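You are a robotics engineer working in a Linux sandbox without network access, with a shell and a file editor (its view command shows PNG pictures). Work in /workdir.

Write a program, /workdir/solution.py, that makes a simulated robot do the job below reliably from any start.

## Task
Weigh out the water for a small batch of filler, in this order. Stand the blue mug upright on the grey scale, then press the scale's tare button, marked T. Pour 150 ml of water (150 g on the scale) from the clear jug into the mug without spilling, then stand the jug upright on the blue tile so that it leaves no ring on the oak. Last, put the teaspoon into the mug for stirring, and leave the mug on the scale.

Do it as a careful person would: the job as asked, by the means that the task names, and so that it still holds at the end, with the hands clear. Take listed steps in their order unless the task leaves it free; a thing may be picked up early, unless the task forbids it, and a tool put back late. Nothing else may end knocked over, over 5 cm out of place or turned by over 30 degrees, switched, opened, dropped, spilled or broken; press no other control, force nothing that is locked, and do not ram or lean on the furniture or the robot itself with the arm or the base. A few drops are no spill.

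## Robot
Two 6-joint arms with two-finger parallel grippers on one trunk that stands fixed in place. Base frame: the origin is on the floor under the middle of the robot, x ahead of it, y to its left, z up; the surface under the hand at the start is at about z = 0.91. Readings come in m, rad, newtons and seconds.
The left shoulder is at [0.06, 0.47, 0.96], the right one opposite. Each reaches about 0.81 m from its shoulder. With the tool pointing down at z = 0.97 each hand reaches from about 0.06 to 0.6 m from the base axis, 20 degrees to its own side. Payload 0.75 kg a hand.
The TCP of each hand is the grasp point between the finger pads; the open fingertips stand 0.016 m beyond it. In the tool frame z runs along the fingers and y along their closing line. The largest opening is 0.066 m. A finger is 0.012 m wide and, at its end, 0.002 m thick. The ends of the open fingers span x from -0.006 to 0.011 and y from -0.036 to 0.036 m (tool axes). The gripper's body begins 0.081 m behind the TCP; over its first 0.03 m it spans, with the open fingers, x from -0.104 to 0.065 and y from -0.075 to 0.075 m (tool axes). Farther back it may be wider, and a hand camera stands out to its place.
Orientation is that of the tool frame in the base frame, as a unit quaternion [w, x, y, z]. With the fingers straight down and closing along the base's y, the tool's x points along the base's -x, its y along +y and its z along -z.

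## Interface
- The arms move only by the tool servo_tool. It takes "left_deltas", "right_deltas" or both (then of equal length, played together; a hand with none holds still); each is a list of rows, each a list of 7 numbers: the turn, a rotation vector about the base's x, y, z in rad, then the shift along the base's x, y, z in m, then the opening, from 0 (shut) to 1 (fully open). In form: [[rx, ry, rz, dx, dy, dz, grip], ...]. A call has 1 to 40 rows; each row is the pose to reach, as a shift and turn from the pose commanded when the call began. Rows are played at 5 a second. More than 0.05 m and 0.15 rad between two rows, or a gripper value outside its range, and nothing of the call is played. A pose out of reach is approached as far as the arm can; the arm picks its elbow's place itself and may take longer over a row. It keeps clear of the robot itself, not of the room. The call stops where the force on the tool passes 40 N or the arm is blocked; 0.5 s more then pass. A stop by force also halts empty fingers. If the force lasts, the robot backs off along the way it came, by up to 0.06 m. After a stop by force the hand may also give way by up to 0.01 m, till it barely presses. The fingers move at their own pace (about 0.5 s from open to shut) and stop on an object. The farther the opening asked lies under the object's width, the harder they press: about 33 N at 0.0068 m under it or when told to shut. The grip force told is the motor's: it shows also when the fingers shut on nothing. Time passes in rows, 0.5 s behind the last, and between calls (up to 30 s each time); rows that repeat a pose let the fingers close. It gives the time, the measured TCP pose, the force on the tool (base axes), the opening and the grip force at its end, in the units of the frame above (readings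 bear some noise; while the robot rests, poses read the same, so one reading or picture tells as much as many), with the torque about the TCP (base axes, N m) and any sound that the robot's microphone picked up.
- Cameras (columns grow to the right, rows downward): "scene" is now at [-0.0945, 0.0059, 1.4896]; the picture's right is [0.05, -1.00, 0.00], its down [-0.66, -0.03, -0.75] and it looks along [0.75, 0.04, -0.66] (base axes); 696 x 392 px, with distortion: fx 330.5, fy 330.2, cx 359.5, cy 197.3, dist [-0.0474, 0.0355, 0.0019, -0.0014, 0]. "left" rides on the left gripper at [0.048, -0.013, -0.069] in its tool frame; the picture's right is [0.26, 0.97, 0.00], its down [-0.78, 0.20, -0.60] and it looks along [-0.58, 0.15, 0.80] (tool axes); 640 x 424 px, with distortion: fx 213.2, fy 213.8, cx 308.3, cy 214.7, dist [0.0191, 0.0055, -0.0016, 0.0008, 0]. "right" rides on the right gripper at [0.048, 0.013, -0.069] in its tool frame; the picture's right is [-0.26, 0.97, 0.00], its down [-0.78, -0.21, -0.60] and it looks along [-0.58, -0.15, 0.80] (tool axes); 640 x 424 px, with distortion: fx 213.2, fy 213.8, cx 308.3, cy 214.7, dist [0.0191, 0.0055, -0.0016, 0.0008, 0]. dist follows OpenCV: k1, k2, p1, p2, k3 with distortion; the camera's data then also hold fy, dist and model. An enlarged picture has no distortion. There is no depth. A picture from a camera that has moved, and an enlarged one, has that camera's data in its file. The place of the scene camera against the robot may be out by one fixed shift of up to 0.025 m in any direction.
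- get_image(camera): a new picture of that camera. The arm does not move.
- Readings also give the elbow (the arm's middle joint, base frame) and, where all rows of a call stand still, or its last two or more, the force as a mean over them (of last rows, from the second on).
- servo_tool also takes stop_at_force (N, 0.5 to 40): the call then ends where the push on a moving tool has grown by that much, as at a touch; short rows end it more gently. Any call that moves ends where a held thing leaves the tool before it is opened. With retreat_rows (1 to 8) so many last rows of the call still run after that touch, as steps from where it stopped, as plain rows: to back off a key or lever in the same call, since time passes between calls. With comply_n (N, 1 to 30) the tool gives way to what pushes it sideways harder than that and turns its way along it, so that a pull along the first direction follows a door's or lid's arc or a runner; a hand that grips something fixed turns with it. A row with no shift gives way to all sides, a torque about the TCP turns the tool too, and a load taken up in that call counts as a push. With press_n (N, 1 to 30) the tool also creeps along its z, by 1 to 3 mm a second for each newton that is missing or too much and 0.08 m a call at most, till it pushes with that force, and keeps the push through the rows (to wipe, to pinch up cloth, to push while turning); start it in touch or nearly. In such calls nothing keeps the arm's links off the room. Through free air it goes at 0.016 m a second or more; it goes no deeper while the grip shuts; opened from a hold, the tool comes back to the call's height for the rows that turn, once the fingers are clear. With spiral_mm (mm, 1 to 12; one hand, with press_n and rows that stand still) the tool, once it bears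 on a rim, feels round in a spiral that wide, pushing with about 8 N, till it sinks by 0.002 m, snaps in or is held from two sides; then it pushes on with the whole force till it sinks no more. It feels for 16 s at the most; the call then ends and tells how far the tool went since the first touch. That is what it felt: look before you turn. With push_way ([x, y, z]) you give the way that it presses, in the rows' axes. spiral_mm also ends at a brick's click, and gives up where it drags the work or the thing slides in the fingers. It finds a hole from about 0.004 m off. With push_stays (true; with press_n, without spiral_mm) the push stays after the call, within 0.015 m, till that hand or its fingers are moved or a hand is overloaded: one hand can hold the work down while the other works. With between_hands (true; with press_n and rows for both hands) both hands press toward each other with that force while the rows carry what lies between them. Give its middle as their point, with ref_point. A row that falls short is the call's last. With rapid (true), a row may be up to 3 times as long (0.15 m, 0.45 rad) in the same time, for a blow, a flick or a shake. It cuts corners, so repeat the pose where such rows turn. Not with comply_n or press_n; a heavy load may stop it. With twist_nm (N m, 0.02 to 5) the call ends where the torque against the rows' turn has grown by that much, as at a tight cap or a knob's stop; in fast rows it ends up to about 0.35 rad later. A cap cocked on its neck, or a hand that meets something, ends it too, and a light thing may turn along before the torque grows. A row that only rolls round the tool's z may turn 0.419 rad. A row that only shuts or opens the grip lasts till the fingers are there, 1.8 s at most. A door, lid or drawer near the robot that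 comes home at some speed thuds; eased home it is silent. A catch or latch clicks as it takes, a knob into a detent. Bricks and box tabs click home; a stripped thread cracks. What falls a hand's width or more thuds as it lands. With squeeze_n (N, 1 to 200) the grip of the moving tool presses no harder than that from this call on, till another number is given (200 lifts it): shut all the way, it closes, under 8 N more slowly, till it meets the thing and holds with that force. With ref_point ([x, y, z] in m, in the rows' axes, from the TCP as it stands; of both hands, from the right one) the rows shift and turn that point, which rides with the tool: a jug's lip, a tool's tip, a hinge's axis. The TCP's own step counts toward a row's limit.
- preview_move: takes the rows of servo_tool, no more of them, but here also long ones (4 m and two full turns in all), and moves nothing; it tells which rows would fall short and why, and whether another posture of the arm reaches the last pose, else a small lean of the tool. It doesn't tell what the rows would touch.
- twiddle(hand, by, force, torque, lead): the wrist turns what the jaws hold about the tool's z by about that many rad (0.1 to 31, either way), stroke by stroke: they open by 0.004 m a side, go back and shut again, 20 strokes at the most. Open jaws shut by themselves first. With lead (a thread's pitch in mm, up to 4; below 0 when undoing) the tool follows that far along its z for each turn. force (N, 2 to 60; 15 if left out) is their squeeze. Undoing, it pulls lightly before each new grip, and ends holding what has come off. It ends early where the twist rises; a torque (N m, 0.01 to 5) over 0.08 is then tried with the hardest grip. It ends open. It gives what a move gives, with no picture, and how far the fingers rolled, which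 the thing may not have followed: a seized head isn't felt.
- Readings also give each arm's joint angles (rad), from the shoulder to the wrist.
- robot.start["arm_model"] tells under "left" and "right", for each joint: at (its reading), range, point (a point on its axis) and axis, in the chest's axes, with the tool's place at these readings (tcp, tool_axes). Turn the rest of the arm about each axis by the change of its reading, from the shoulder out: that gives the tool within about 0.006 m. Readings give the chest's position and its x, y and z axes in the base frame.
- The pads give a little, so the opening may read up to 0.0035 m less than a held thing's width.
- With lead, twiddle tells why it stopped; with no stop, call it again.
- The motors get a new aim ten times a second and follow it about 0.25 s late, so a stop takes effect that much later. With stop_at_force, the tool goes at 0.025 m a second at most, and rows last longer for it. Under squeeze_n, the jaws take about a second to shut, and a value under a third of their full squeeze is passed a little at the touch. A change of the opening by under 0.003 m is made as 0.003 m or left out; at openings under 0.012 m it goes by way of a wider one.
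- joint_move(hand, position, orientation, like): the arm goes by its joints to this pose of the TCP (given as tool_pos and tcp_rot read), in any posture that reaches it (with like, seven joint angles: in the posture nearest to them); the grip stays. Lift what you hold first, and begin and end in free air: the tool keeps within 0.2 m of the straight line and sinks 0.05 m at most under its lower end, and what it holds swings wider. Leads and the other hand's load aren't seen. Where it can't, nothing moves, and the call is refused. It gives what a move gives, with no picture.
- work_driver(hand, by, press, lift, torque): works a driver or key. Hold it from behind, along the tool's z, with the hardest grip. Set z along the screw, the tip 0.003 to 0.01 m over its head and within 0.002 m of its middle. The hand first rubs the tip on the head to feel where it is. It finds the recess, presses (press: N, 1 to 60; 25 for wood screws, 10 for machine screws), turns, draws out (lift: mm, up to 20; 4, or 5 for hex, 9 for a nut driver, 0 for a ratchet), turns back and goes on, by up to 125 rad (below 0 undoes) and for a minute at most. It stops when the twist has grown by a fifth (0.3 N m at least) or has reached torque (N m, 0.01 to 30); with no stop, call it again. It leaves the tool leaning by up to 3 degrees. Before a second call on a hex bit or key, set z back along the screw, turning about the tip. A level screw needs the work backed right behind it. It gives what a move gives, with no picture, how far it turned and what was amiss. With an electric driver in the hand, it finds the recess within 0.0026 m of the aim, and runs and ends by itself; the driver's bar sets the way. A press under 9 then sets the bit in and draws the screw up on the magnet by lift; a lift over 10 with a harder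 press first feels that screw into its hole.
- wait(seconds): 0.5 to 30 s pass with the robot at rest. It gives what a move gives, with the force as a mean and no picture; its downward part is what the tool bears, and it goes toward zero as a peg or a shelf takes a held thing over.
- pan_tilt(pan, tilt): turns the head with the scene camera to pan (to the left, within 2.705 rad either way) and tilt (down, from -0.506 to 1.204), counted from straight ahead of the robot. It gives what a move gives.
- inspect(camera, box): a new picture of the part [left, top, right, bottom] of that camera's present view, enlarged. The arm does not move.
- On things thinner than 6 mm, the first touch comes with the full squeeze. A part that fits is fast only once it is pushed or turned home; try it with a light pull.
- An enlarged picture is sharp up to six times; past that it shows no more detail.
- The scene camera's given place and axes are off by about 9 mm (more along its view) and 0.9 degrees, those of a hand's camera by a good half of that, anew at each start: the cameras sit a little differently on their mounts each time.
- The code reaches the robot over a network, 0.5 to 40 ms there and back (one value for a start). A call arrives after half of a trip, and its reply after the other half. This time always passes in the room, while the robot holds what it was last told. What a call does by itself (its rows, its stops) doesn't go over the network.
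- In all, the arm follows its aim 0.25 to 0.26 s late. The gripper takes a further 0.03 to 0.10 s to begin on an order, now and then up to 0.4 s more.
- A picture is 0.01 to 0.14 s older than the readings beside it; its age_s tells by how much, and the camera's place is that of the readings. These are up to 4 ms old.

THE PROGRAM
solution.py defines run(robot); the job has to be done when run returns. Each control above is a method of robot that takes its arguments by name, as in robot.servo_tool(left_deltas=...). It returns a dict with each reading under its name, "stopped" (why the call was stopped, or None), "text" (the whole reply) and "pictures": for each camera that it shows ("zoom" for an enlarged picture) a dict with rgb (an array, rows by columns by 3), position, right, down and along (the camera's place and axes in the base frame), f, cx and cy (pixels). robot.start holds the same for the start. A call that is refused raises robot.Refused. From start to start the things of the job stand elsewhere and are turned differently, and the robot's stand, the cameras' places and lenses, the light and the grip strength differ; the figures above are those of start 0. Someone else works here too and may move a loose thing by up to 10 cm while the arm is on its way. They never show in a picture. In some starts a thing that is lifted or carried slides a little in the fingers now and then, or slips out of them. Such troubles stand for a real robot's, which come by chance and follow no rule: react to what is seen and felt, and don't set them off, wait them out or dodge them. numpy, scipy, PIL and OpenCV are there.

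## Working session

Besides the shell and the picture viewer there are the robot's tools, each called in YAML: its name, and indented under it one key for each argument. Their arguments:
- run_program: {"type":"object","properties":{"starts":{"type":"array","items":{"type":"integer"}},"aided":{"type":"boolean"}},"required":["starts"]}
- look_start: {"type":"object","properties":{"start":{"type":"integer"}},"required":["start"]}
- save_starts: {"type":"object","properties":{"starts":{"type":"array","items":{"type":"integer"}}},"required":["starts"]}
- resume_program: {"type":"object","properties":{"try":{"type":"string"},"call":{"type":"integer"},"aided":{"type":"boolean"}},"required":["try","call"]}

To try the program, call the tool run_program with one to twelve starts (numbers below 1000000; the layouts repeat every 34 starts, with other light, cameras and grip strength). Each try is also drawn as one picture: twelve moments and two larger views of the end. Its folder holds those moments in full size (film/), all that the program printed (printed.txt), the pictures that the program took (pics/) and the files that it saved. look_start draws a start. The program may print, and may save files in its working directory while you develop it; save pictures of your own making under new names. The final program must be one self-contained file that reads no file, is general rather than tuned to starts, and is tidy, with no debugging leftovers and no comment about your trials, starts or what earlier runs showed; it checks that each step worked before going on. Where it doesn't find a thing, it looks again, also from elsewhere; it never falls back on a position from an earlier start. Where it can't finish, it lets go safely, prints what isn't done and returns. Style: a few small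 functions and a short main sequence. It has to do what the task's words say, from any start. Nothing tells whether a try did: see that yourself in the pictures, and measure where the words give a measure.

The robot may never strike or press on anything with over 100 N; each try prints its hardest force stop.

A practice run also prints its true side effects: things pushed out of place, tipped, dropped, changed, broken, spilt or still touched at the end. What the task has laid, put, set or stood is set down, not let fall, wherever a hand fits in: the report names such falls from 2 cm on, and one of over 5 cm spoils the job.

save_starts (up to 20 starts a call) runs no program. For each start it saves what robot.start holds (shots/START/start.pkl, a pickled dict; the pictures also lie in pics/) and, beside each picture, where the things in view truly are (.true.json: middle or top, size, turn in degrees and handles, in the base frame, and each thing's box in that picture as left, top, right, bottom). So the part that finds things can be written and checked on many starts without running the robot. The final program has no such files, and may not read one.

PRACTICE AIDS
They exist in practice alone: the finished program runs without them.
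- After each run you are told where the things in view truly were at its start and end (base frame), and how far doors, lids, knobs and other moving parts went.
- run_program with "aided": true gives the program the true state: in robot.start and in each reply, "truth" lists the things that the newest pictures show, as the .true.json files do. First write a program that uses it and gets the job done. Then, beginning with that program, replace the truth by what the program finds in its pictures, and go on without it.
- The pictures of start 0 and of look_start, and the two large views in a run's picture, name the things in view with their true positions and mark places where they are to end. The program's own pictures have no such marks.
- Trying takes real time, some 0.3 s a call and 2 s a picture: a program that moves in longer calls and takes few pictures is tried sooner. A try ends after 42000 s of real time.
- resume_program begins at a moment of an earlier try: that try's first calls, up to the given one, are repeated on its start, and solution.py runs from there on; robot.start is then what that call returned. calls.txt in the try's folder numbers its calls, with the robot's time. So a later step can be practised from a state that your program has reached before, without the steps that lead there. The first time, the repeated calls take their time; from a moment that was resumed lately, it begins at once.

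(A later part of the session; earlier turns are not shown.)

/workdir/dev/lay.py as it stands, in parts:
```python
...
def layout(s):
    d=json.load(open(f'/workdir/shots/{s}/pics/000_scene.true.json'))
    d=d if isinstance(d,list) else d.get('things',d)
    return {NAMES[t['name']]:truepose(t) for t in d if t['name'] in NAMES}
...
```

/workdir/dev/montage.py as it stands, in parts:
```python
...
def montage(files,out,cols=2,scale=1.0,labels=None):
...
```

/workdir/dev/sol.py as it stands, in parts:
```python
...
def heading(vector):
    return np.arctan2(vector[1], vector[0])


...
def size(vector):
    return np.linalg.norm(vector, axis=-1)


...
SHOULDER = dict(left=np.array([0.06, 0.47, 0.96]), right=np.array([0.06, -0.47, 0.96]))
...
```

```bash
cd /workdir; cut -c1-210 runs/047_start10/log.txt | sed -n '100,290p'
```

```text
53 servo_tool t67.9 r n3 p[ 519.8 -226.8 1006.8] F[-13.7  -7.9  -3.6] w8.8 H[-9 -4 37] t1 f940
54 servo_tool t69.0 r n3 p[ 549.6 -230.8 1005.2] F[-14.5  -7.1  -3.5] w8.8 H[-10  -5  36] t1 f941
55 servo_tool t70.3 r n3 p[ 566.6 -217.9 1005.1] F[-16.8  -7.   -5.4] w8.8 H[-9 -6 35] t2 f939
56 servo_tool t71.4 r n3 p[ 559.3 -178.  1024.3] F[-15.8  -7.1  -6.6] w8.4 H[-9 -5 34] t3 f958
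57 servo_tool t72.5 r n3 p[ 551.8 -138.9 1024. ] F[-17.9  -8.6  -7. ] w8.4 H[-10  -5  34] t3 f958
58 servo_tool t73.6 r n3 p[ 545.7  -97.5 1022.7] F[-18.5  -9.   -5.8] w8.4 H[-11  -5  33] t3 f957
59 servo_tool t74.5 r n2 p[ 541.6  -71.4 1019.6] F[-21.7 -12.2  -7.3] w8.4 H[-11  -4  32] t3 f954
60 servo_tool t75.2 r n1 p[ 540.4  -71.1 1009.7] F[ 3.4 -0.4  3.4] w8.4 H[-11  -5  33] t4 f942
61 inspect scene
62 get_image right
   -- register  n111 [ 1.6 -1.4 -1.2 -6.8 22.2 21.1]
   -- match scale 0.76
   -- match scale 0.6
63 get_image right
   -- register  n105 [ 0.5 -0.5  1.  -1.6  2.9  5.2]
64 inspect scene
   -- register ['mug'] n88 [ -0.4  -2.3   2.9 -81.3  23.1 -12.9]
   -- register ['mug'] n89 [ -0.4  -2.3   2.9 154.9 -56.3 -10.2]
   -- register ['mug'] n89 [  -0.3   -2.2    2.9  391.6 -136.    -7.2]
   -- register ['mug'] n0 [  3.4   3.6   4.6 102.4 -99.2  66.9]
65 get_image scene
   -- track 9 (579 -41 950 y-109 t4) ERR [-4.7 -2.8  5.4] yaw -106 tilt 5
66 servo_tool t78.6 r n3 p[ 540.5  -69.5 1001.3] F[2.4 1.9 3.6] w8.4 H[-11  -5  32] t2 f939
67 servo_tool t79.3 r n1 p[539.9 -69.5 997.4] F[3.4 1.8 4.5] w8.4 H[-11  -5  31] t2 f936
68 servo_tool t80.1 r n1 p[540.1 -70.1 991.4] F[2.1 1.8 3.2] w8.4 H[-11  -5  32] t1 f931
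69 servo_tool t80.8 r n1 p[540.4 -69.9 988.4] F[1.8 0.6 4. ] w8.4 H[-11  -6  32] t1 f928
70 servo_tool t81.5 r n1 p[540.4 -69.3 988. ] F[ 0.6 -0.4  5.7] w8.4 H[-11  -6  31] t1 f927
71 servo_tool t82.2 r n1 p[540.8 -68.8 987.5] F[6.8 2.1 9.3] w8.8 H[-11  -5  31] t2 f927
   -- descend [  0.3   0.9   2.9  21.9 -13.8  -0.4]
   >> release
72 servo_tool t82.9 r n1 p[538.5 -69.4 980.9] F[4.8 2.2 5.1] w33.6
73 servo_tool t84.9 r n7 p[ 530.8 -101.7 1025.9] F[ 0.9 -0.4 -8.6] w33.6
74 servo_tool t92.1 r n33 p[ 279.  -510.5 1190. ] F[ 8.3 -2.1  6.7] w33.6
75 inspect scene
   -- match mug 0.66
   -- locate mug (585 -32 928 y-106 t0) 0.54
   -- update mug True (584 -32 928 y-106 t0)
   == STEP tare the scale wall 141 cpu 13
   CHECKPOINT tare 75
76 inspect scene
   -- match scale 0.71
   -- locate scale (565 -39 910 y-77 t0) 0.72
   -- update scale True (565 -39 910 y-77 t0)
77 inspect scene
   -- match mug 0.61
   -- locate mug (585 -32 928 y-106 t0) 0.52
   -- update mug True (585 -32 928 y-106 t0)
78 inspect scene
   -- match mug 0.54
   -- locate mug (585 -32 928 y-106 t0) 0.54
   -- update mug True (585 -32 928 y-106 t0)
79 servo_tool t101.5 r n40 p[ 470.1 -107.1  987.6] F[-18.4 -15.5  -7.2] w0.0
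80 servo_tool t102.4 r n1 p[ 473.  -105.2  996.3] F[-9.1 -9.1 -8.1] w0.0
81 inspect scene
82 get_image right
   -- register  n125 [-2.9  1.  -1.7  6.  -3.4 -6.2]
   -- match scale 0.72
   -- match scale 0.75
83 servo_tool t104.2 r n3 p[471.1 -98.7 954.9] F[2.7 1.4 5.9] w0.0
84 servo_tool t104.9 r n1 p[471.9 -96.8 959.5] F[-8.5 -6.5 -6.4] w0.0
85 servo_tool t105.7 r n1 p[471.7 -98.9 956.7] F[14.8 11.5  2.4] w0.0
86 servo_tool t106.4 r n1 p[470.7 -97.4 956.8] F[14.  11.6  1.2] w0.0
87 servo_tool t107.1 r n1 p[472.6 -97.6 960.3] F[-3.  -1.9 -8.1] w0.0
88 inspect scene
89 get_image right
   -- register  n71 [ -1.   -0.1  -0.3  12.5 -13.7  -4.3]
   -- match scale 0.7
   -- match scale 0.76
90 servo_tool t108.6 r n1 p[472.4 -98.4 958.1] F[17.9 15.5  3.5] w0.0
91 servo_tool t109.3 r n1 p[472.2 -98.5 957.7] F[17.5 14.   1.4] w0.0
92 servo_tool t110.0 r n1 p[470.8 -98.3 959.7] F[18.8 15.3  1.4] w0.0
93 servo_tool t110.7 r n1 p[470.6 -97.9 955.8] F[13.1 10.6  4.1] w0.0
94 servo_tool t111.5 r n1 p[470.3 -97.9 949.8] F[11.8  9.4  3.8] w0.0
95 servo_tool t112.2 r n1 p[470.3 -98.2 947.2] F[8.  6.8 5.4] w0.0
96 servo_tool t112.9 r n1 p[470.2 -97.7 944.5] F[9.7 8.  8.9] w0.0 | heard: click
97 servo_tool t113.6 r n1 p[470.5 -97.6 944.3] F[12.4  9.6 12.4] w0.0
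98 servo_tool t114.6 r n1 p[470.3 -97.7 944.3] F[-4.2 -3.8  9.1] w0.0
   -- descend [-1.1  0.5 -2.9 15.2 -6.8 -2.2]
99 servo_tool t116.5 r n7 p[ 469.5 -108.1 1016.6] F[ 0.4  1.6 -8.6] w0.0
100 servo_tool t125.1 r n40 p[ 272.7 -510.8 1200.8] F[ 7.6 -0.5  4.5] w0.0
   >> weigh
101 inspect scene
   -- read_display 0.97 0
   == STEP pour the water wall 187 cpu 16
   CHECKPOINT pour 101
102 inspect scene
   -- match mug 0.51
   -- locate mug (585 -32 928 y-106 t0) 0.53
   -- update mug True (585 -32 928 y-106 t0)
103 inspect scene
   -- match jug 0.55
   -- locate jug (434 320 910 y104 t0) 0.57
   -- update jug True (434 320 910 y104 t0)
   >> take jug
104 servo_tool t133.7 l n36 p[ 309.   391.  1046.2] F[  7.8 -10.5   5.5] w33.9
105 inspect scene
106 get_image left
   -- register  n110 [-5.1 -5.6  4.2 -0.4  7.8  8.3]
   -- match jug 0.56
   -- match jug 0.72
   -- spin jug (434 320 910 y104 t0) (434 320 910 y104 t0)
107 servo_tool t136.4 l n7 p[ 355.9  391.2 1005.2] F[-6.3  0.   3.6] w33.9
108 servo_tool t137.1 l n1 p[ 358.6  390.7 1008. ] F[-10.1   4.1  -4.6] w33.9
109 inspect scene
110 get_image left
   -- register  n66 [  2.1   0.4  -3.1   4.   -5.4 -10.6]
   -- match jug 0.66
   -- match jug 0.68
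111 servo_tool t139.1 l n4 p[392.  393.7 988. ] F[-12.1   3.3   0.3] w33.9
112 inspect scene
113 get_image left
   -- register  n56 [-6.  -2.1  3.6 -0.  11.7 -2.6]
   -- match jug 0.67
   -- match jug 0.73
114 servo_tool t140.6 l n1 p[393.2 393.8 988. ] F[-9.7  3.8 -0.5] w8.8
115 servo_tool t141.7 l n3 p[ 396.4  394.7 1016.3] F[  0.9  -3.5 -13.2] w8.0 H[ 18 -45  13] t7 f926
116 servo_tool t142.4 l n1 p[ 392.9  395.6 1012.4] F[3.3 2.2 3.5] w8.0 H[ 18 -45  13] t6 f923
117 servo_tool t143.2 l n1 p[ 392.5  395.  1009.4] F[-0.6 -2.6  4.7] w8.0 H[ 17 -46  13] t7 f920
118 get_image left
   -- register  n24 [ 1.3 -1.   0.6 -0.1  4.8  0.2]
119 inspect scene
   -- register ['jug'] n71 [ -0.7   0.4   2.6  48.3 127.4  -1.2]
   -- register ['jug'] n67 [ -0.2   0.7   2.2  26.8 373.5   9. ]
   -- register ['jug'] n57 [-13.4  -1.6   4.7  26.6 408.4 162.7]
   -- register ['jug'] n0 [ 11.8  -3.2   8.   40.5  72.4 -40.5]
120 get_image scene
   -- track 13 (421 324 930 y104 t8) ERR [-4.7  1.5  4.6] yaw 105 tilt 7
121 inspect scene
   -- match mug 0.52
   -- locate mug (585 -32 928 y-106 t0) 0.52
   -- update mug True (585 -32 928 y-106 t0)
122 servo_tool t146.8 l n3 p[ 415.8  359.  1015.6] F[-11.2  11.   -3.7] w8.0 H[ 18 -45  13] t7 f926
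123 servo_tool t147.9 l n3 p[ 438.3  323.9 1015. ] F[-9.2 10.7 -3.2] w8.0 H[ 18 -45  13] t6 f927
124 servo_tool t149.0 l n3 p[ 461.2  289.7 1014.1] F[-9.8 11.7 -2.1] w8.0 H[ 18 -45  13] t5 f927
125 servo_tool t150.1 l n3 p[ 484.6  254.5 1013. ] F[-11.4  12.1  -3.7] w8.0 H[ 18 -44  14] t7 f924
126 servo_tool t151.2 l n3 p[ 508.8  219.  1011.3] F[-10.5  12.9  -3.7] w8.0 H[ 18 -43  15] t7 f924
127 servo_tool t152.3 l n3 p[ 543.2  194.8 1013.7] F[-14.1  10.2  -1.9] w8.0 H[ 17 -43  14] t5 f929
128 servo_tool t153.4 l n3 p[ 578.4  170.2 1045.9] F[-15.6   9.4  -1.7] w8.0 H[ 17 -42  13] t4 f963
129 servo_tool t154.5 l n3 p[ 615.3  147.3 1095.1] F[-17.5  13.5  -5.9] w8.0 H[ 19 -44  11] t3 f1012
130 servo_tool t155.7 l n3 p[ 652.5  125.9 1118.4] F[-25.7  11.5 -11.2] w8.0 H[ 19 -46  10] t2 f1038
131 servo_tool t156.8 l n3 p[ 688.1  103.3 1040.9] F[-26.2   7.8  -2.3] w8.0 H[ 17 -46   9] t2 f962
132 servo_tool t157.6 l n1 p[ 685.    99.8 1036.9] F[-23.3   9.1  -2.7] w8.0 H[ 18 -46   9] t2 f957
133 inspect scene
134 get_image left
   -- register  n0 [0. 0. 0. 0. 0. 0.]
   -- match mug 0.54
   -- match mug None
   -- locate mug (585 -32 928 y-106 t0) 0.52
135 get_image left
   -- register  n0 [0. 0. 0. 0. 0. 0.]
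136 inspect scene
   -- register ['jug'] n85 [ 3.8 -2.6 -3.3 34.2 27.7  6.9]
   -- register ['jug'] n82 [  3.7  -2.6  -3.2 198.7 211.5  -9.3]
   -- register ['jug'] n68 [ -1.1   1.   -1.2 323.8 319.9  35.7]
   -- register ['jug'] n0 [  6.5  -9.1   1.8 -88.9 -84.    0.2]
137 get_image scene
   -- track 9 (663 34 962 y57 t2) ERR [-1.4 -0.7  3.4] yaw 58 tilt 3
138 servo_tool t160.8 l n3 p[ 682.    95.9 1024.5] F[ 34.6 -12.8  -9.4] w8.0 H[ 18 -46   9] t7 f934
139 servo_tool t161.7 l n3 p[ 680.2   95.6 1019.1] F[-16.5   6.7  -3.3] w8.0 H[ 18 -46   9] t8 f927 STOP stopped in row 2 (left hand): the force on the tool passed its limit at 40 N (the readings are from after
140 servo_tool t162.8 l n3 p[ 683.6   98.  1029.2] F[ 20.7 -10.3 -16.1] w8.0 H[ 18 -46   9] t6 f941
141 servo_tool t163.9 l n3 p[ 684.5   99.9 1037. ] F[-7.7  0.9 -9.4] w8.0 H[ 17 -46   9] t2 f957
142 servo_tool t164.7 l n1 p[ 685.1  100.7 1040.4] F[ 1.4 -2.6 -6.3] w8.0 H[ 17 -46   8] t0 f965
   >> recover
   >> put_back
143 get_image left
   -- register  n0 [0. 0. 0. 0. 0. 0.]
144 inspect scene
   -- register ['jug'] n97 [  2.8  -0.2  -0.9 -14.7  18.9  -4.2]
   -- register ['jug'] n94 [   2.5   -0.    -0.6 -183.3 -167.4   19.6]
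   -- register ['jug'] n96 [   3.    -0.3   -1.1 -352.4 -343.2   39.4]
   -- register ['jug'] n50 [  -0.     1.2   -2.1 -293.5 -249.8  125.2]
145 get_image scene
   -- track 4 (666 32 968 y56 t2) ERR [ 0.3 -1.3  1.5] yaw 58 tilt 0
   >> set_down
146 servo_tool t168.5 l n3 p[ 678.2  104.7 1014.4] F[-16.6   4.4  -3.8] w8.0 H[ 17 -46   7] t1 f939 STOP stopped in row 3 (left hand): the force on the tool passed its limit at 40 N (the readings are from after
   >> recover
   >> put_back
147 get_image left
   -- register  n0 [0. 0. 0. 0. 0. 0.]
148 inspect scene
   -- register ['jug'] n80 [ -0.1   0.8   3.  -33.3 -46.6  -6.4]
   -- register ['jug'] n81 [   0.     0.7    2.9 -193.3 -234.9   11.5]
   -- register ['jug'] n68 [   0.8    0.2    2.8 -357.9 -408.8   -9.9]
   -- register ['jug'] n50 [   3.2   -5.8   -1.8 -147.1 -256.7   72.7]
149 get_image scene
   -- track 6 (661 36 944 y58 t2) ERR [ 1.  -1.4  1.2] yaw 59 tilt 1
   >> set_down
150 servo_tool t171.9 l n3 p[ 694.3  127.4 1050.9] F[ 32.7 -12.3  -3. ] w8.0 H[ 18 -46   8] t1 f974
151 servo_tool t173.0 l n3 p[ 705.1  158.4 1051.5] F[ 29.8 -14.7  -2.7] w8.0 H[ 18 -45   9] t1 f973
152 servo_tool t174.1 l n3 p[ 714.7  191.7 1034.3] F[15.8 -9.6 -4.2] w8.0 H[ 19 -44  11] t1 f956
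153 servo_tool t175.2 l n3 p[ 700.2  200.  1005.3] F[-15.2   9.9   1. ] w8.0 H[ 18 -43  10] t2 f924 STOP stopped in row 3 (left hand): the force on the tool passed its limit at 40 N (the readings are from after
```

```bash
cd /workdir; cut -c1-200 runs/047_start10/log.txt | sed -n '290,1092p' | grep -v "register\|-- match\|get_image\|inspect\|read_display" | awk 'NR<=330' | cut -c1-150 | grep -n "STOP\|>>\|==\|track\|descend\|update\|search\|heard" | head -150; ls runs/047_start10; head -5 runs/047_start10/calls.txt; cat runs/047_start10/printed.txt
```

```text
1:153 servo_tool t175.2 l n3 p[ 700.2  200.  1005.3] F[-15.2   9.9   1. ] w8.0 H[ 18 -43  10] t2 f924 STOP stopped in row 3 (left hand): the force on th
2:   >> recover
3:   >> put_back
4:   -- track 2 (715 123 931 y84 t3) ERR [ 0.1  0.7 -0.1] yaw 86 tilt 2
5:   >> set_down
18:   -- track 15 (420 320 927 y106 t7) ERR [-1.2  2.5  1.9] yaw 107 tilt 5
27:   -- descend [ -0.8   0.9  -1.1 -21.4 -17.1   2. ]
28:   >> release
39:   -- update scale True (565 -39 910 y-77 t0)
41:   -- update tile True (604 338 910 y72 t0)
43:   -- update cup True (751 -70 910 y175 t0)
45:   -- update spoon True (332 32 910 y175 t0)
47:   -- update mug True (585 -32 928 y-106 t0)
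49:   -- update jug True (437 321 910 y105 t0)
51:   -- update mug True (585 -32 928 y-106 t0)
53:   -- update jug True (437 321 910 y105 t0)
54:   >> take jug
66:   -- track 15 (426 327 931 y106 t7) ERR [-3.5  1.7  3.4] yaw 106 tilt 6
68:   -- update mug True (585 -32 928 y-106 t0)
84:   -- track 9 (665 33 961 y57 t1) ERR [ 0.4 -0.5  1.7] yaw 58 tilt 0
95:   -- track 3 (667 45 1003 y60 t31) ERR [-0.6 -0.6  2.2] yaw 61 tilt 32
102:   >> stream
188:   == STEP stand the jug on the tile wall 1468 cpu 44
191:   -- update tile True (605 338 910 y72 t0)
192:   >> set_down tile
202:   -- track 10 (595 338 941 y73 t2) ERR [-1.2  2.2  1.6] yaw 76 tilt 1
209:   -- descend [ -0.8  -0.5   2.6 -12.3  -4.1   1.3]
219:   -- descend [ -1.6   0.   -0.   -9.9 -23.6   8.3]
220:   >> release
225:   -- update jug True (606 337 918 y77 t0)
227:   -- update jug True (606 337 918 y77 t0)
228:   == STEP put the teaspoon into the mug wall 1536 cpu 47
231:   -- update mug True (585 -32 928 y-106 t0)
233:   -- update spoon True (332 32 910 y175 t0)
234:   >> take spoon
251:   -- descend [ 0.5  0.8 -0.8 -4.8 -6.9  1.9]
256:   -- track 0 (333 32 928 y175 t0) ERR [ 2.  -2.  -0.2] yaw 175 tilt 0
257:434 servo_tool t400.9 l n18 p[ 421.7   28.1 1006.3] F[-2.6  5.9 -2.6] w0.0 H[78 25 55] t0 f910 STOP stopped in row 9 (left hand): the held thing left 
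258:   >> recover
259:   >> release
266:   -- update scale True (565 -39 910 y-77 t0)
268:   -- update tile True (605 337 910 y72 t0)
270:   -- update cup True (751 -70 910 y175 t0)
272:   -- update mug True (585 -32 928 y-106 t0)
274:   -- update jug True (606 337 918 y77 t0)
276:   -- update mug True (585 -32 928 y-106 t0)
277:   >> weigh
279:   -- search spoon (413 41 910 y-164 t0)
280:   >> take spoon
290:   -- descend [ 0.4  1.4  0.9 -1.7 -2.4  3.8]
296:   -- track 0 (413 41 929 y-164 t0) ERR [ 2.6 -0.4  1.5] yaw -163 tilt 0
310:484 servo_tool t458.5 l n1 p[ 558.8  -36.  1056.2] F[ 1.1 -1.7  1.3] w7.0 H[31 12  2] t79 f956 STOP stopped in row 1 (left hand): the force on the too
313:   >> recover
314:   >> put_back
315:   -- track 0 (600 -42 1113 y150 t75) ERR [-4.7  1.4  2.5] yaw 153 tilt 76
316:   >> set_down
319:   -- track 0 (411 42 929 y-164 t1) ERR [ 2.5 -1.1  1.2] yaw -163 tilt 0
326:   -- descend [ 0.2  1.1  1.5 -7.4 -6.9  6.7]
327:   >> release
calls.txt
ck_add_spoon.pkl
ck_pour.pkl
ck_stand_jug.pkl
ck_stand_mug.pkl
ck_survey.pkl
ck_tare.pkl
film
film.png
log.txt
pics
printed.txt
solution.py
spin_106.pkl
spin_200.pkl
spin_34.pkl
1 2.8 s servo_tool
2 5.1 s servo_tool
3 6.1 s pan_tilt
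4 6.2 s get_image
5 6.2 s inspect
Trying to pour the water: the left arm was stopped in row 2 (left hand): the force on the tool passed its limit at 40 N (the readings are from after the stop); the commanded pose is now the measured one.
Trying to pour the water: the left arm was stopped in row 3 (left hand): the force on the tool passed its limit at 40 N (the readings are from after the stop); the commanded pose is now the measured one.
Trying to pour the water: the left arm was stopped in row 3 (left hand): the force on the tool passed its limit at 40 N (the readings are from after the stop); the commanded pose is now the measured one.
Trying to put the teaspoon into the mug: the spoon has slipped out of the left hand.
Trying to put the teaspoon into the mug: the left arm was stopped in row 1 (left hand): the force on the tool passed its limit at 40 N (the readings are from after the stop); the commanded pose is now the measured one.
Trying to put the teaspoon into the mug: the spoon has slipped out of the left hand.
Trying to put the teaspoon into the mug: there is no way to take the spoon.
Trying to put the teaspoon into the mug: there is no way to take the spoon.
Trying to put the teaspoon into the mug: there is no way to take the spoon.
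Trying to put the teaspoon into the mug: there is no way to take the spoon.
Trying to put the teaspoon into the mug: there is no way to take the spoon.
Not done: put the teaspoon into the mug
```

```bash
cd /workdir; cat dev/lay.py; cat > dev/t63.py <<'E'
import sys; sys.path.insert(0,'/workdir/dev')
from sol import *
from lay import layout
for s in range(20):
    T=layout(s); o='%2d'%s
    for n in('scale','mug','jug','tile','spoon'):
        P=T[n]; d=P[:2,3]-SHOULDER['left'][:2]
        o+=' %s(%.2f %5.2f y%4.0f L%.2f'%(n[:2],*P[:2,3],np.degrees(heading(P[:,0])),size(d))+(' rel%4.0f'%((np.degrees(heading(P[:,0])-heading(d))+180)%360-180) if n=='jug' else '')+')'
    print(o)
E
python dev/t63.py; python - <<'E'
import pickle
d=pickle.load(open('/workdir/shots/0/start.pkl','rb'))
for j in d['arm_model']['left']['joints'] if 'joints' in d['arm_model']['left'] else d['arm_model']['left'].items(): print(j)
E
```

```text
import sys; sys.path.insert(0,'/workdir/dev')
import json,glob,numpy as np
from vis import truepose
NAMES={'mug':'mug','batch scale':'scale','gauging jug':'jug','navy wall tile':'tile','teaspoon':'spoon'}
def layout(s):
    d=json.load(open(f'/workdir/shots/{s}/pics/000_scene.true.json'))
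    d=d if isinstance(d,list) else d.get('things',d)
    return {NAMES[t['name']]:truepose(t) for t in d if t['name'] in NAMES}
if __name__=='__main__':
    for s in range(20):
        L=layout(s); print(s,' '.join('%s(%.2f %.2f %4d)'%(k,*L[k][:2,3],np.degrees(np.arctan2(L[k][1,0],L[k][0,0]))) for k in('mug','scale','jug','tile','spoon') if k in L))
 0 sc(0.54 -0.04 y 100 L0.70) mu(0.47 -0.31 y 163 L0.88) ju(0.41  0.19 y-172 L0.45 rel-134) ti(0.63  0.23 y  17 L0.62) sp(0.32 -0.02 y 156 L0.55)
 1 sc(0.65 -0.11 y -82 L0.83) mu(0.73 -0.33 y -58 L1.05) ju(0.49  0.12 y 154 L0.56 rel-167) ti(0.74  0.16 y -83 L0.75) sp(0.44 -0.23 y-125 L0.80)
 2 sc(0.54  0.10 y-172 L0.61) mu(0.40 -0.12 y   1 L0.68) ju(0.42  0.36 y 120 L0.38 rel 136) ti(0.63  0.31 y-140 L0.59) sp(0.28  0.07 y -68 L0.45)
 3 sc(0.58  0.01 y -90 L0.70) mu(0.50 -0.20 y-142 L0.80) ju(0.44  0.21 y-123 L0.46 rel -89) ti(0.68  0.25 y -96 L0.66) sp(0.34 -0.09 y -54 L0.62)
 4 sc(0.65 -0.01 y  -6 L0.76) mu(0.60 -0.26 y  90 L0.91) ju(0.53  0.30 y 152 L0.50 rel 171) ti(0.72  0.35 y -38 L0.67) sp(0.45  0.07 y -69 L0.56)
 5 sc(0.58  0.01 y -90 L0.69) mu(0.41 -0.19 y-171 L0.74) ju(0.55  0.20 y-129 L0.56 rel-100) ti(0.66  0.34 y-172 L0.62) sp(0.36 -0.05 y  51 L0.60)
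 6 sc(0.46  0.10 y -90 L0.54) mu(0.33 -0.17 y 173 L0.70) ju(0.28  0.34 y -46 L0.26 rel -17) ti(0.54  0.27 y-170 L0.52) sp(0.30  0.10 y  76 L0.44)
 7 sc(0.54 -0.00 y -89 L0.67) mu(0.47 -0.26 y -44 L0.84) ju(0.39  0.18 y 155 L0.44 rel-164) ti(0.60  0.27 y  38 L0.58) sp(0.34  0.04 y  97 L0.51)
 8 sc(0.63  0.01 y -90 L0.73) mu(0.49 -0.19 y  86 L0.79) ju(0.45  0.17 y  52 L0.49 rel  90) ti(0.67  0.28 y -18 L0.64) sp(0.39 -0.03 y  78 L0.60)
 9 sc(0.56  0.09 y-158 L0.62) mu(0.55 -0.10 y   1 L0.75) ju(0.38  0.36 y  88 L0.34 rel 107) ti(0.68  0.33 y  -4 L0.64) sp(0.32  0.06 y 145 L0.48)
10 sc(0.54 -0.03 y -77 L0.69) mu(0.54 -0.22 y-173 L0.84) ju(0.41  0.32 y 105 L0.38 rel 128) ti(0.58  0.35 y  73 L0.53) sp(0.31  0.04 y 175 L0.50)
11 sc(0.57  0.04 y 106 L0.67) mu(0.49 -0.15 y-171 L0.76) ju(0.37  0.24 y  55 L0.38 rel  91) ti(0.69  0.28 y -87 L0.66) sp(0.34 -0.00 y 123 L0.55)
12 sc(0.58 -0.03 y 163 L0.72) mu(0.56 -0.24 y-139 L0.86) ju(0.42  0.33 y 134 L0.38 rel 155) ti(0.76  0.26 y   1 L0.73) sp(0.41 -0.07 y 118 L0.64)
13 sc(0.54 -0.10 y   6 L0.75) mu(0.60 -0.35 y  26 L0.98) ju(0.49  0.18 y -31 L0.52 rel   3) ti(0.68  0.16 y-180 L0.69) sp(0.39 -0.17 y 112 L0.72)
14 sc(0.53 -0.04 y   8 L0.69) mu(0.38 -0.22 y-115 L0.77) ju(0.33  0.15 y 150 L0.42 rel-161) ti(0.61  0.27 y  88 L0.59) sp(0.38 -0.08 y -96 L0.63)
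15 sc(0.44 -0.09 y   6 L0.68) mu(0.46 -0.36 y  90 L0.92) ju(0.34  0.15 y -51 L0.43 rel  -2) ti(0.64  0.17 y 151 L0.65) sp(0.29 -0.16 y  87 L0.67)
16 sc(0.54 -0.02 y -88 L0.68) mu(0.52 -0.29 y -45 L0.89) ju(0.43  0.18 y-168 L0.47 rel-131) ti(0.61  0.21 y  71 L0.61) sp(0.36 -0.22 y  73 L0.76)
17 sc(0.61 -0.10 y -90 L0.80) mu(0.66 -0.36 y  56 L1.02) ju(0.45  0.09 y-165 L0.55 rel-121) ti(0.76  0.18 y 162 L0.75) sp(0.45 -0.26 y-100 L0.82)
18 sc(0.64  0.05 y -20 L0.71) mu(0.61 -0.31 y 135 L0.95) ju(0.44  0.28 y  83 L0.43 rel 110) ti(0.75  0.33 y  23 L0.71) sp(0.42  0.10 y  56 L0.51)
19 sc(0.54 -0.17 y-104 L0.80) mu(0.46 -0.43 y 116 L0.99) ju(0.35  0.07 y  -9 L0.50 rel  45) ti(0.64  0.01 y  -8 L0.74) sp(0.33 -0.35 y 100 L0.86)
('at', [-0.00017, -0.33685, 0.0, 1.58563, 0.0, 1.89962, -0.00192])
('range', [[-3.05433, 3.05433], [-1.81514, 1.22173], [0.0, 0.0], [0.03491, 3.10669], [-3.05433, 3.05433], [-1.8326, 2.19911], [-3.05433, 3.05433]])
('point', [[0.06, 0.47, -0.048], [0.06, 0.47, 0.0], [0.06, 0.47, 0.0], [0.0171, 0.47, 0.3028], [0.2068, 0.47, 0.3661], [0.3017, 0.47, 0.3977], [0.3009, 0.4701, 0.293]])
('axis', [[0.0, 0.0, -1.0], [-0.0002, 1.0, 0.0], [0.0, 0.0, 0.0], [-0.0002, 1.0, 0.0], [-0.9486, -0.0002, -0.3164], [-0.0002, 1.0, 0.0], [0.0069, 0.0, 1.0]])
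('slides', [False, False, False, False, False, False, False])
('tcp', [0.3004, 0.4701, 0.198])
('tool_axes', [[-1.0, 0.0009, 0.0061], [0.0009, 1.0, 0.0], [-0.0061, 0.0, -1.0]])
```

```bash
cd /workdir; grep -n "== STEP put the tea" runs/047_start10/log.txt; awk '/== STEP put the tea/{f=1} f' runs/047_start10/log.txt | grep -v "register\|-- match\|get_image\|inspect\|read_display\|locate" | cut -c1-140 | sed -n '1,135p'
```

```text
674:   == STEP put the teaspoon into the mug wall 1536 cpu 47
   == STEP put the teaspoon into the mug wall 1536 cpu 47
   CHECKPOINT add_spoon 404
   -- update mug True (585 -32 928 y-106 t0)
   -- update spoon True (332 32 910 y175 t0)
   >> take spoon
407 servo_tool t377.9 l n40 p[ 374.5  106.8 1066.1] F[-12.1  17.6  -8.7] w30.1
408 servo_tool t379.8 l n7 p[ 322.4   32.1 1025.8] F[ 3.  -5.2  5.9] w30.1
409 servo_tool t380.5 l n1 p[ 323.8   33.3 1021.2] F[ 12.7 -25.8   7.2] w30.1
410 servo_tool t381.2 l n1 p[ 324.6   34.2 1026.1] F[ 2.8 -8.1 -5.1] w30.1
411 servo_tool t381.9 l n1 p[ 326.6   36.1 1032.2] F[  6.  -11.9  -2. ] w30.1
414 servo_tool t384.9 l n8 p[334.9  40.  969.5] F[ 3.7 -7.4  6.1] w30.1
415 servo_tool t385.6 l n1 p[335.   35.4 965.9] F[-11.1  19.9  -5. ] w30.1
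416 servo_tool t386.5 l n1 p[337.   36.  962.9] F[-7.7 12.8 -1.9] w30.1
417 servo_tool t387.2 l n1 p[335.4  35.6 959.8] F[-2.7  6.9  0.1] w30.1
418 servo_tool t387.9 l n1 p[334.1  35.  959.7] F[-11.2  20.6  -5.7] w30.1
419 servo_tool t388.6 l n1 p[334.6  34.  959.6] F[  8.4 -16.7   4.7] w30.1
422 servo_tool t390.8 l n4 p[337.9  34.9 942.7] F[ 2.  -3.8  7.3] w30.1
423 servo_tool t391.5 l n1 p[337.8  35.5 934.1] F[ 1.6 -4.   7. ] w30.1
424 servo_tool t392.2 l n1 p[337.7  35.9 930.1] F[ 1.3 -4.6  6.8] w30.1
425 servo_tool t392.9 l n1 p[338.2  35.6 926.9] F[ 0.5 -0.3  9. ] w30.1
426 servo_tool t393.6 l n1 p[338.3  35.3 926.9] F[  5.7 -13.   18.2] w29.4
   -- descend [ 0.5  0.8 -0.8 -4.8 -6.9  1.9]
427 servo_tool t394.6 l n1 p[337.7  35.9 927. ] F[-3.4  3.8 -1.1] w30.1
430 servo_tool t396.3 l n1 p[338.8  35.7 927.3] F[-3.2  5.6 -0.8] w7.0
431 servo_tool t397.4 l n3 p[338.3  34.5 941.4] F[-1.2  3.9 -8.8] w7.0 H[34  3  3] t1 f924
432 servo_tool t398.1 l n1 p[338.6  34.8 945.3] F[ 0.1 -1.8 -8.7] w7.0 H[34  3  4] t0 f928
   -- track 0 (333 32 928 y175 t0) ERR [ 2.  -2.  -0.2] yaw 175 tilt 0
434 servo_tool t400.9 l n18 p[ 421.7   28.1 1006.3] F[-2.6  5.9 -2.6] w0.0 H[78 25 55] t0 f910 STOP stopped in row 9 (left hand): the held t
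   >> recover
   >> release
435 servo_tool t402.2 l n1 p[418.7  25.2 996.8] F[  5.1 -11.5   3.4] w30.1
436 servo_tool t404.1 l n7 p[ 400.8   26.1 1052.1] F[ 1.4  0.9 -9.2] w30.1
437 servo_tool t412.7 l n40 p[ 310.9  506.1 1195.1] F[10.8  0.2 10.8] w30.1
438 servo_tool t414.2 l n5 p[ 274.4  520.6 1196.3] F[8.8 0.4 9.2] w30.1
439 servo_tool t415.3 r n3 p[ 269.2 -510.9 1202. ] F[ 0.3 -2.7  4.4] w0.0
   -- update scale True (565 -39 910 y-77 t0)
   -- update tile True (605 337 910 y72 t0)
   -- update cup True (751 -70 910 y175 t0)
   -- update mug True (585 -32 928 y-106 t0)
   -- update jug True (606 337 918 y77 t0)
   -- update mug True (585 -32 928 y-106 t0)
   >> weigh
   -- search spoon (413 41 910 y-164 t0)
   >> take spoon
449 servo_tool t425.7 l n40 p[ 434.9  156.5 1082.1] F[-15.4  17.1 -10.8] w30.1
450 servo_tool t428.2 l n10 p[ 380.    40.8 1023.2] F[-12.9  24.6  -7.3] w30.1
451 servo_tool t429.1 l n1 p[ 381.    43.6 1027.2] F[-4.5 11.  -9.3] w30.1
454 servo_tool t432.1 l n8 p[407.5  55.4 959.4] F[ 2.6 -4.   5.9] w30.1
455 servo_tool t432.8 l n1 p[409.6  53.9 962.2] F[-14.2  22.2  -4.9] w30.1
458 servo_tool t434.9 l n4 p[414.8  55.5 942.3] F[ 1.  -5.8  6.2] w30.1
459 servo_tool t435.7 l n1 p[414.9  55.7 934.6] F[ 2.4 -4.9  6.2] w30.1
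460 servo_tool t436.4 l n1 p[415.   56.  929.8] F[ 2.7 -5.4  7.1] w30.1
461 servo_tool t437.1 l n1 p[415.1  56.  929.1] F[ 1.9 -3.8 11.2] w29.4
   -- descend [ 0.4  1.4  0.9 -1.7 -2.4  3.8]
462 servo_tool t437.8 l n1 p[415.   56.1 929.1] F[-1.7  1.5  1.5] w29.7
465 servo_tool t439.6 l n1 p[415.   56.2 929.1] F[ 3.5 -6.4  4.1] w7.0
466 servo_tool t440.7 l n3 p[413.8  55.8 943. ] F[-4.9  5.4 -9.1] w7.0 H[32  3  0] t0 f924
467 servo_tool t441.4 l n1 p[415.6  56.7 945.3] F[ 2.6 -6.  -6.1] w7.0 H[32  3  0] t0 f926
468 servo_tool t442.1 l n1 p[414.9  55.1 947.1] F[ 12.9 -22.5   0.2] w7.0 H[32  3  0] t0 f928
   -- track 0 (413 41 929 y-164 t0) ERR [ 2.6 -0.4  1.5] yaw -163 tilt 0
470 servo_tool t446.6 l n19 p[ 565.8  -33.9 1157.6] F[-18.3  16.7  -2.6] w7.0 H[31 12  2] t77 f1057
471 servo_tool t447.3 l n1 p[ 562.1  -35.6 1147. ] F[ 3.7 -2.7  4.9] w7.0 H[32 12  2] t77 f1046
472 servo_tool t448.1 l n1 p[ 561.2  -35.1 1148. ] F[-11.   13.1  -0.7] w7.0 H[32 12  3] t77 f1047
475 servo_tool t449.2 l n1 p[ 561.3  -35.1 1147.9] F[-12.2  12.3  -2. ] w7.0 H[32 12  3] t77 f1047
476 servo_tool t450.6 l n4 p[ 558.7  -35.5 1125.6] F[ 3.  -2.6  6. ] w7.0 H[31 12  2] t77 f1025
477 servo_tool t451.9 l n4 p[ 558.1  -35.5 1100.8] F[ 3.4 -3.3  7. ] w7.0 H[32 12  2] t77 f1000
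478 servo_tool t453.2 l n4 p[ 557.9  -34.8 1071.1] F[ 4.4 -3.3  6.7] w7.0 H[31 13  2] t77 f971
479 servo_tool t454.6 l n4 p[ 556.8  -33.3 1055.8] F[ 0.9 -1.7 10.4] w7.0 H[31 12  2] t79 f956
480 servo_tool t455.3 l n1 p[ 559.6  -35.3 1055.8] F[-16.   17.6  11.2] w7.0 H[30 12  1] t79 f956
481 servo_tool t456.0 l n1 p[ 559.9  -35.3 1055.7] F[-2.1 -0.3 20.5] w7.0 H[30 11  2] t79 f956
482 servo_tool t456.8 l n1 p[ 560.   -35.1 1055.8] F[-0.2 -1.6 26.3] w7.0 H[30 11  2] t79 f956
483 servo_tool t457.5 l n1 p[ 560.   -35.2 1055.7] F[ 4.8 -9.1 30.7] w7.0 H[30 11  2] t79 f956
484 servo_tool t458.5 l n1 p[ 558.8  -36.  1056.2] F[ 1.1 -1.7  1.3] w7.0 H[31 12  2] t79 f956 STOP stopped in row 1 (left hand): the force 
485 servo_tool t461.0 l n10 p[ 569.8  -44.8 1069.3] F[-3.3  0.8 -9. ] w7.0 H[32 12  2] t69 f970
486 servo_tool t461.9 l n2 p[ 563.8  -38.2 1142.6] F[ 0.   0.5 -7.3] w7.0 H[31 12  2] t76 f1042
   >> recover
   >> put_back
   -- track 0 (600 -42 1113 y150 t75) ERR [-4.7  1.4  2.5] yaw 153 tilt 76
   >> set_down
488 servo_tool t466.5 l n20 p[412.8  60.6 949.1] F[  9.2 -14.6   4.5] w7.0 H[32  3  0] t2 f927
489 servo_tool t467.2 l n1 p[412.8  55.5 947. ] F[ 5.  -9.   2.3] w7.0 H[32  3  0] t0 f928
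   -- track 0 (411 42 929 y-164 t1) ERR [ 2.5 -1.1  1.2] yaw -163 tilt 0
491 servo_tool t468.1 l n1 p[413.7  55.9 942.4] F[  6.7 -10.    2.8] w7.0 H[31  3 -1] t0 f923
492 servo_tool t468.8 l n1 p[413.8  56.5 937.4] F[ 5.9 -9.9  5. ] w7.0 H[32  3  0] t1 f918
493 servo_tool t469.5 l n1 p[414.   56.5 935.4] F[ 4.5 -8.3  5.4] w7.0 H[32  3  0] t1 f915
494 servo_tool t470.2 l n1 p[414.3  56.2 933.9] F[ 3.9 -6.6  5.3] w7.0 H[32  3 -1] t1 f914
495 servo_tool t470.9 l n1 p[414.   56.2 930.4] F[ 3.1 -6.   6.6] w7.0 H[32  4  0] t1 f910
496 servo_tool t471.7 l n1 p[414.7  55.9 929.4] F[ 2.7 -5.6  7.9] w7.0 H[32  3  0] t1 f910
   -- descend [ 0.2  1.1  1.5 -7.4 -6.9  6.7]
   >> release
497 servo_tool t472.4 l n1 p[412.9  57.2 929.9] F[-7.   9.8 -7.2] w33.9
498 servo_tool t474.5 l n8 p[ 400.    50.7 1006.3] F[-3.2  6.2 -9.5] w33.9
499 servo_tool t483.1 l n40 p[ 330.8  498.8 1201.2] F[11.8 -0.8 12. ] w33.9
500 servo_tool t485.2 l n8 p[ 271.1  525.2 1207.3] F[ 9.5 -0.2 13.1] w33.9
501 servo_tool t486.3 r n3 p[ 268.8 -510.6 1202. ] F[-1.8 -1.1 -2.5] w0.0
   -- update scale True (565 -39 910 y-77 t0)
   -- update tile True (605 337 910 y72 t0)
   -- update cup True (751 -70 910 y175 t0)
   -- update mug True (589 -35 928 y-105 t0)
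   -- update jug True (606 337 918 y77 t0)
   -- update spoon True (412 42 910 y-163 t0)
   -- update mug True (589 -35 928 y-106 t0)
   -- update spoon True (412 42 910 y-163 t0)
   >> take spoon
510 servo_tool t496.4 l n40 p[ 458.2  203.9 1125.6] F[-19.8  15.5 -15.5] w30.1
511 servo_tool t499.7 l n14 p[ 405.    49.8 1044. ] F[-18.7  28.3 -14. ] w30.1
512 servo_tool t500.8 l n1 p[ 401.1   50.8 1023.8] F[-14.7  22.8 -11.4] w30.1 STOP stopped in row 1 (left hand): the force on the tool passe
513 servo_tool t501.5 l n1 p[ 401.4   47.1 1018. ] F[ 21.5 -30.7  10.2] w30.1
514 servo_tool t502.3 l n1 p[ 401.8   53.2 1039.4] F[-15.7  22.7 -10.5] w30.1
515 servo_tool t503.1 l n1 p[ 402.4   52.7 1034.6] F[-10.4  16.   -5.4] w30.1
518 servo_tool t506.0 l n8 p[412.1  59.7 951.4] F[ 16.5 -23.    4.7] w30.1
519 servo_tool t506.8 l n1 p[414.3  57.3 961.4] F[-4.7  5.5 -8.7] w30.1
522 servo_tool t508.9 l n4 p[417.   58.5 939.8] F[  8.8 -12.6   1. ] w30.1
523 servo_tool t509.7 l n1 p[416.7  59.8 943.3] F[ 1.1  0.  -3.2] w30.1
524 servo_tool t510.4 l n1 p[414.9  56.4 940. ] F[ 13.1 -17.    2.4] w30.1
525 servo_tool t511.2 l n1 p[415.8  57.6 940.2] F[  8.  -10.6  -1.2] w30.1
526 servo_tool t511.9 l n1 p[415.3  58.7 933.2] F[ 10.1 -13.2   4.8] w30.1
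527 servo_tool t512.6 l n1 p[414.9  59.  927.7] F[  9.2 -12.9   4.1] w30.1
528 servo_tool t513.3 l n1 p[415.   58.8 927.3] F[ 13.4 -17.5  11.3] w29.4
   -- descend [-1.1  1.2 -0.4  0.7 -2.9 -3.7]
529 servo_tool t514.0 l n1 p[414.9  58.9 927.4] F[ 11.2 -14.5   3.5] w29.7
532 servo_tool t515.7 l n1 p[415.   58.5 927.4] F[ 17.  -23.2   4.1] w7.0
533 servo_tool t516.9 l n3 p[413.3  59.7 946.5] F[-0.2  2.3 -9.3] w7.0 H[32  3  4] t1 f929
   -- track 0 (409 44 929 y-164 t0) ERR [ 1.6 -1.7 -0.9] yaw -163 tilt 1
535 servo_tool t520.6 l n29 p[ 512.7   52.5 1073.8] F[-10.3  14.6  -9.1] w0.0 H[ 69 114 120] t15 f907 STOP stopped in row 15 (left hand): th
   >> recover
   >> release
536 servo_tool t521.3 l n1 p[ 512.7   52.5 1074. ] F[ 0.2 -0.8 -4.4] w30.1
537 servo_tool t523.4 l n8 p[ 483.5   57.2 1156.3] F[-14.1  20.9 -15.1] w30.1
538 servo_tool t532.0 l n40 p[ 344.   503.  1222.7] F[12.9 -0.8 12.2] w30.1
539 servo_tool t534.5 l n10 p[ 263.5  526.6 1210.2] F[10.8  0.4 12.7] w30.1
540 servo_tool t535.2 l n1 p[ 266.4  527.2 1193.4] F[ 8.8  4.9 13.3] w30.1
541 servo_tool t536.4 r n3 p[ 268.5 -510.4 1202.6] F[-2.  -0.4 -5. ] w0.0
   -- update scale True (565 -39 910 y-77 t0)
   -- update tile True (605 337 910 y72 t0)
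```

```bash
cd /workdir; ls runs/047_start10/film; ls runs/047_start10/pics | grep png | tail -75 | tr '\n' ' '; awk '/== STEP put the tea/{f=1} f' runs/047_start10/log.txt | sed -n '/^468 /,/^488 /p' | cut -c1-420;  awk '/== STEP put the tea/{f=1} f' runs/047_start14/log.txt | grep servo | tail -14 | cut -c1-130
```

```text
00_0s.png
01_45s.png
02_63s.png
03_102s.png
04_145s.png
05_170s.png
06_227s.png
07_264s.png
08_348s.png
09_462s.png
10_496s.png
11_554s.png
473_zoom.png 474_zoom.png 475_zoom.png 476_zoom.png 477_zoom.png 478_zoom.png 483_zoom.png 484_left.png 487_zoom.png 488_left.png 494_zoom.png 495_left.png 500_scene.png 504_zoom.png 505_left.png 518_scene.png 521_scene.png 533_zoom.png 534_zoom.png 535_zoom.png 536_zoom.png 537_zoom.png 538_zoom.png 539_zoom.png 540_zoom.png 548_zoom.png 549_left.png 552_zoom.png 553_left.png 562_zoom.png 563_left.png 566_scene.png 574_zoom.png 575_zoom.png 576_zoom.png 577_zoom.png 578_zoom.png 579_zoom.png 580_zoom.png 581_zoom.png 582_zoom.png 583_zoom.png 584_zoom.png 587_zoom.png 588_zoom.png 589_zoom.png 590_zoom.png 591_zoom.png 592_zoom.png 593_zoom.png 594_zoom.png 598_zoom.png 599_zoom.png 600_zoom.png 601_zoom.png 602_zoom.png 603_zoom.png 604_zoom.png 605_zoom.png 608_zoom.png 609_zoom.png 610_zoom.png 611_zoom.png 612_zoom.png 613_zoom.png 614_zoom.png 615_zoom.png 618_zoom.png 619_zoom.png 620_zoom.png 621_zoom.png 622_zoom.png 623_zoom.png 624_zoom.png 625_zoom.png 468 servo_tool t442.1 l n1 p[414.9  55.1 947.1] F[ 12.9 -22.5   0.2] w7.0 H[32  3  0] t0 f928
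469 get_image scene
   -- track 0 (413 41 929 y-164 t0) ERR [ 2.6 -0.4  1.5] yaw -163 tilt 0
470 servo_tool t446.6 l n19 p[ 565.8  -33.9 1157.6] F[-18.3  16.7  -2.6] w7.0 H[31 12  2] t77 f1057
471 servo_tool t447.3 l n1 p[ 562.1  -35.6 1147. ] F[ 3.7 -2.7  4.9] w7.0 H[32 12  2] t77 f1046
472 servo_tool t448.1 l n1 p[ 561.2  -35.1 1148. ] F[-11.   13.1  -0.7] w7.0 H[32 12  3] t77 f1047
473 inspect scene
474 get_image left
   -- register  n0 [0. 0. 0. 0. 0. 0.]
   -- match mug 0.51
   -- match mug None
   -- locate mug (585 -32 928 y-106 t0) 0.53
475 servo_tool t449.2 l n1 p[ 561.3  -35.1 1147.9] F[-12.2  12.3  -2. ] w7.0 H[32 12  3] t77 f1047
476 servo_tool t450.6 l n4 p[ 558.7  -35.5 1125.6] F[ 3.  -2.6  6. ] w7.0 H[31 12  2] t77 f1025
477 servo_tool t451.9 l n4 p[ 558.1  -35.5 1100.8] F[ 3.4 -3.3  7. ] w7.0 H[32 12  2] t77 f1000
478 servo_tool t453.2 l n4 p[ 557.9  -34.8 1071.1] F[ 4.4 -3.3  6.7] w7.0 H[31 13  2] t77 f971
479 servo_tool t454.6 l n4 p[ 556.8  -33.3 1055.8] F[ 0.9 -1.7 10.4] w7.0 H[31 12  2] t79 f956
480 servo_tool t455.3 l n1 p[ 559.6  -35.3 1055.8] F[-16.   17.6  11.2] w7.0 H[30 12  1] t79 f956
481 servo_tool t456.0 l n1 p[ 559.9  -35.3 1055.7] F[-2.1 -0.3 20.5] w7.0 H[30 11  2] t79 f956
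482 servo_tool t456.8 l n1 p[ 560.   -35.1 1055.8] F[-0.2 -1.6 26.3] w7.0 H[30 11  2] t79 f956
483 servo_tool t457.5 l n1 p[ 560.   -35.2 1055.7] F[ 4.8 -9.1 30.7] w7.0 H[30 11  2] t79 f956
484 servo_tool t458.5 l n1 p[ 558.8  -36.  1056.2] F[ 1.1 -1.7  1.3] w7.0 H[31 12  2] t79 f956 STOP stopped in row 1 (left hand): the force on the tool passed its limit at 40 N (the readings are from after the stop); the commanded pose is now the measured one [('left_grip_force', 22.7), ('right_grip_force', 18.2)]
485 servo_tool t461.0 l n10 p[ 569.8  -44.8 1069.3] F[-3.3  0.8 -9. ] w7.0 H[32 12  2] t69 f970
486 servo_tool t461.9 l n2 p[ 563.8  -38.2 1142.6] F[ 0.   0.5 -7.3] w7.0 H[31 12  2] t76 f1042
   >> recover
   >> put_back
487 get_image scene
   -- track 0 (600 -42 1113 y150 t75) ERR [-4.7  1.4  2.5] yaw 153 tilt 76
   >> set_down
488 servo_tool t466.5 l n20 p[412.8  60.6 949.1] F[  9.2 -14.6   4.5] w7.0 H[32  3  0] t2 f927
319 servo_tool t302.2 l n35 p[ 522.5   -4.8 1162.1] F[ 4.6 -1.4  7.1] w6.5 H[-16   0  26] t104 f1068
320 servo_tool t303.0 l n1 p[ 526.    -3.8 1149.3] F[ 6.  -2.4  6.9] w6.5 H[-16   0  26] t104 f1055
323 servo_tool t304.6 l n1 p[ 527.2   -2.3 1142.6] F[ 20.5 -16.3   5.9] w6.5 H[-16   0  26] t104 f1048
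324 servo_tool t305.3 l n1 p[ 527.1   -1.3 1147.2] F[ 17.2 -14.8   4.5] w6.5 H[-16  -1  26] t105 f1054
325 servo_tool t306.0 l n1 p[ 525.8    0.1 1150.3] F[ 21.4 -15.    4.5] w6.5 H[-16  -1  26] t105 f1057
326 servo_tool t307.4 l n4 p[ 526.8    1.  1125.3] F[ 20.6 -13.4   3.7] w6.5 H[-16  -1  26] t105 f1031
327 servo_tool t308.7 l n4 p[ 526.7    2.2 1105.8] F[ 6.2 -4.7  4.2] w6.5 H[-18  -2  26] t105 f1010
328 servo_tool t309.4 l n1 p[ 523.4   -0.1 1106.5] F[-15.9  11.9  -2.6] w6.5 H[-18  -1  26] t105 f1012
329 servo_tool t310.2 l n1 p[ 523.4   -3.7 1101.4] F[-13.7  12.4  -1.6] w6.5 H[-18  -2  26] t105 f1006
330 servo_tool t311.5 l n4 p[ 522.9   -2.8 1072.2] F[ 4.  -1.9  4.7] w6.5 H[-19  -2  27] t105 f976
331 servo_tool t312.9 l n4 p[ 524.    -1.3 1041.7] F[ 2.  -1.   5.9] w6.5 H[-20  -2  26] t104 f944
332 servo_tool t313.6 l n1 p[ 524.7   -0.6 1040.2] F[ 7.4 -6.4  2.2] w23.5
333 servo_tool t315.7 l n8 p[ 503.5   36.  1090.5] F[ 14.5 -12.4  -1.3] w23.5
334 servo_tool t321.7 l n27 p[ 313.5  495.6 1190.1] F[ 5.8  1.  -0.5] w23.5
```

```bash
cd /workdir; cat dev/montage.py; python - <<'E'
import sys; sys.path.insert(0,'/workdir/dev')
import cv2
from montage import montage
d='runs/047_start10/'
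ims=[cv2.imread(d+f) for f in('film/09_462s.png','pics/504_zoom.png','pics/505_left.png','film/11_554s.png')]
print([i.shape for i in ims])
ims=[cv2.resize(i,(700,int(700*i.shape[0]/i.shape[1]))) for i in ims]
montage(ims,'dev/m1.png',2,1,['film462','504','505','end'])
E
cat runs/047_start10/pics/504_zoom.true.json 2>/dev/null | head -60; ls runs/047_start10/pics | grep 504
```

```text
import sys, cv2, numpy as np
def montage(files,out,cols=2,scale=1.0,labels=None):
    ims=[]
    for i,f in enumerate(files):
        im=cv2.imread(f) if isinstance(f,str) else f.copy()
        if scale!=1: im=cv2.resize(im,None,fx=scale,fy=scale,interpolation=cv2.INTER_AREA if scale<1 else cv2.INTER_CUBIC)
        lab=labels[i] if labels else (f[-34:] if isinstance(f,str) else str(i))
        cv2.putText(im,lab,(4,14),cv2.FONT_HERSHEY_SIMPLEX,0.45,(0,255,255),1)
        ims.append(im)
    h=max(i.shape[0] for i in ims); w=max(i.shape[1] for i in ims)
    rows=(len(ims)+cols-1)//cols
    M=np.zeros((rows*h,cols*w,3),np.uint8)
    for i,im in enumerate(ims):
        M[i//cols*h:i//cols*h+im.shape[0],i%cols*w:i%cols*w+im.shape[1]]=im
    cv2.imwrite(out,M)
if __name__=='__main__':
    montage(sys.argv[4:],sys.argv[1],int(sys.argv[2]),float(sys.argv[3]))
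[(400, 640, 3), (390, 696, 3), (424, 640, 3), (400, 640, 3)]
504_zoom.json
504_zoom.png
```

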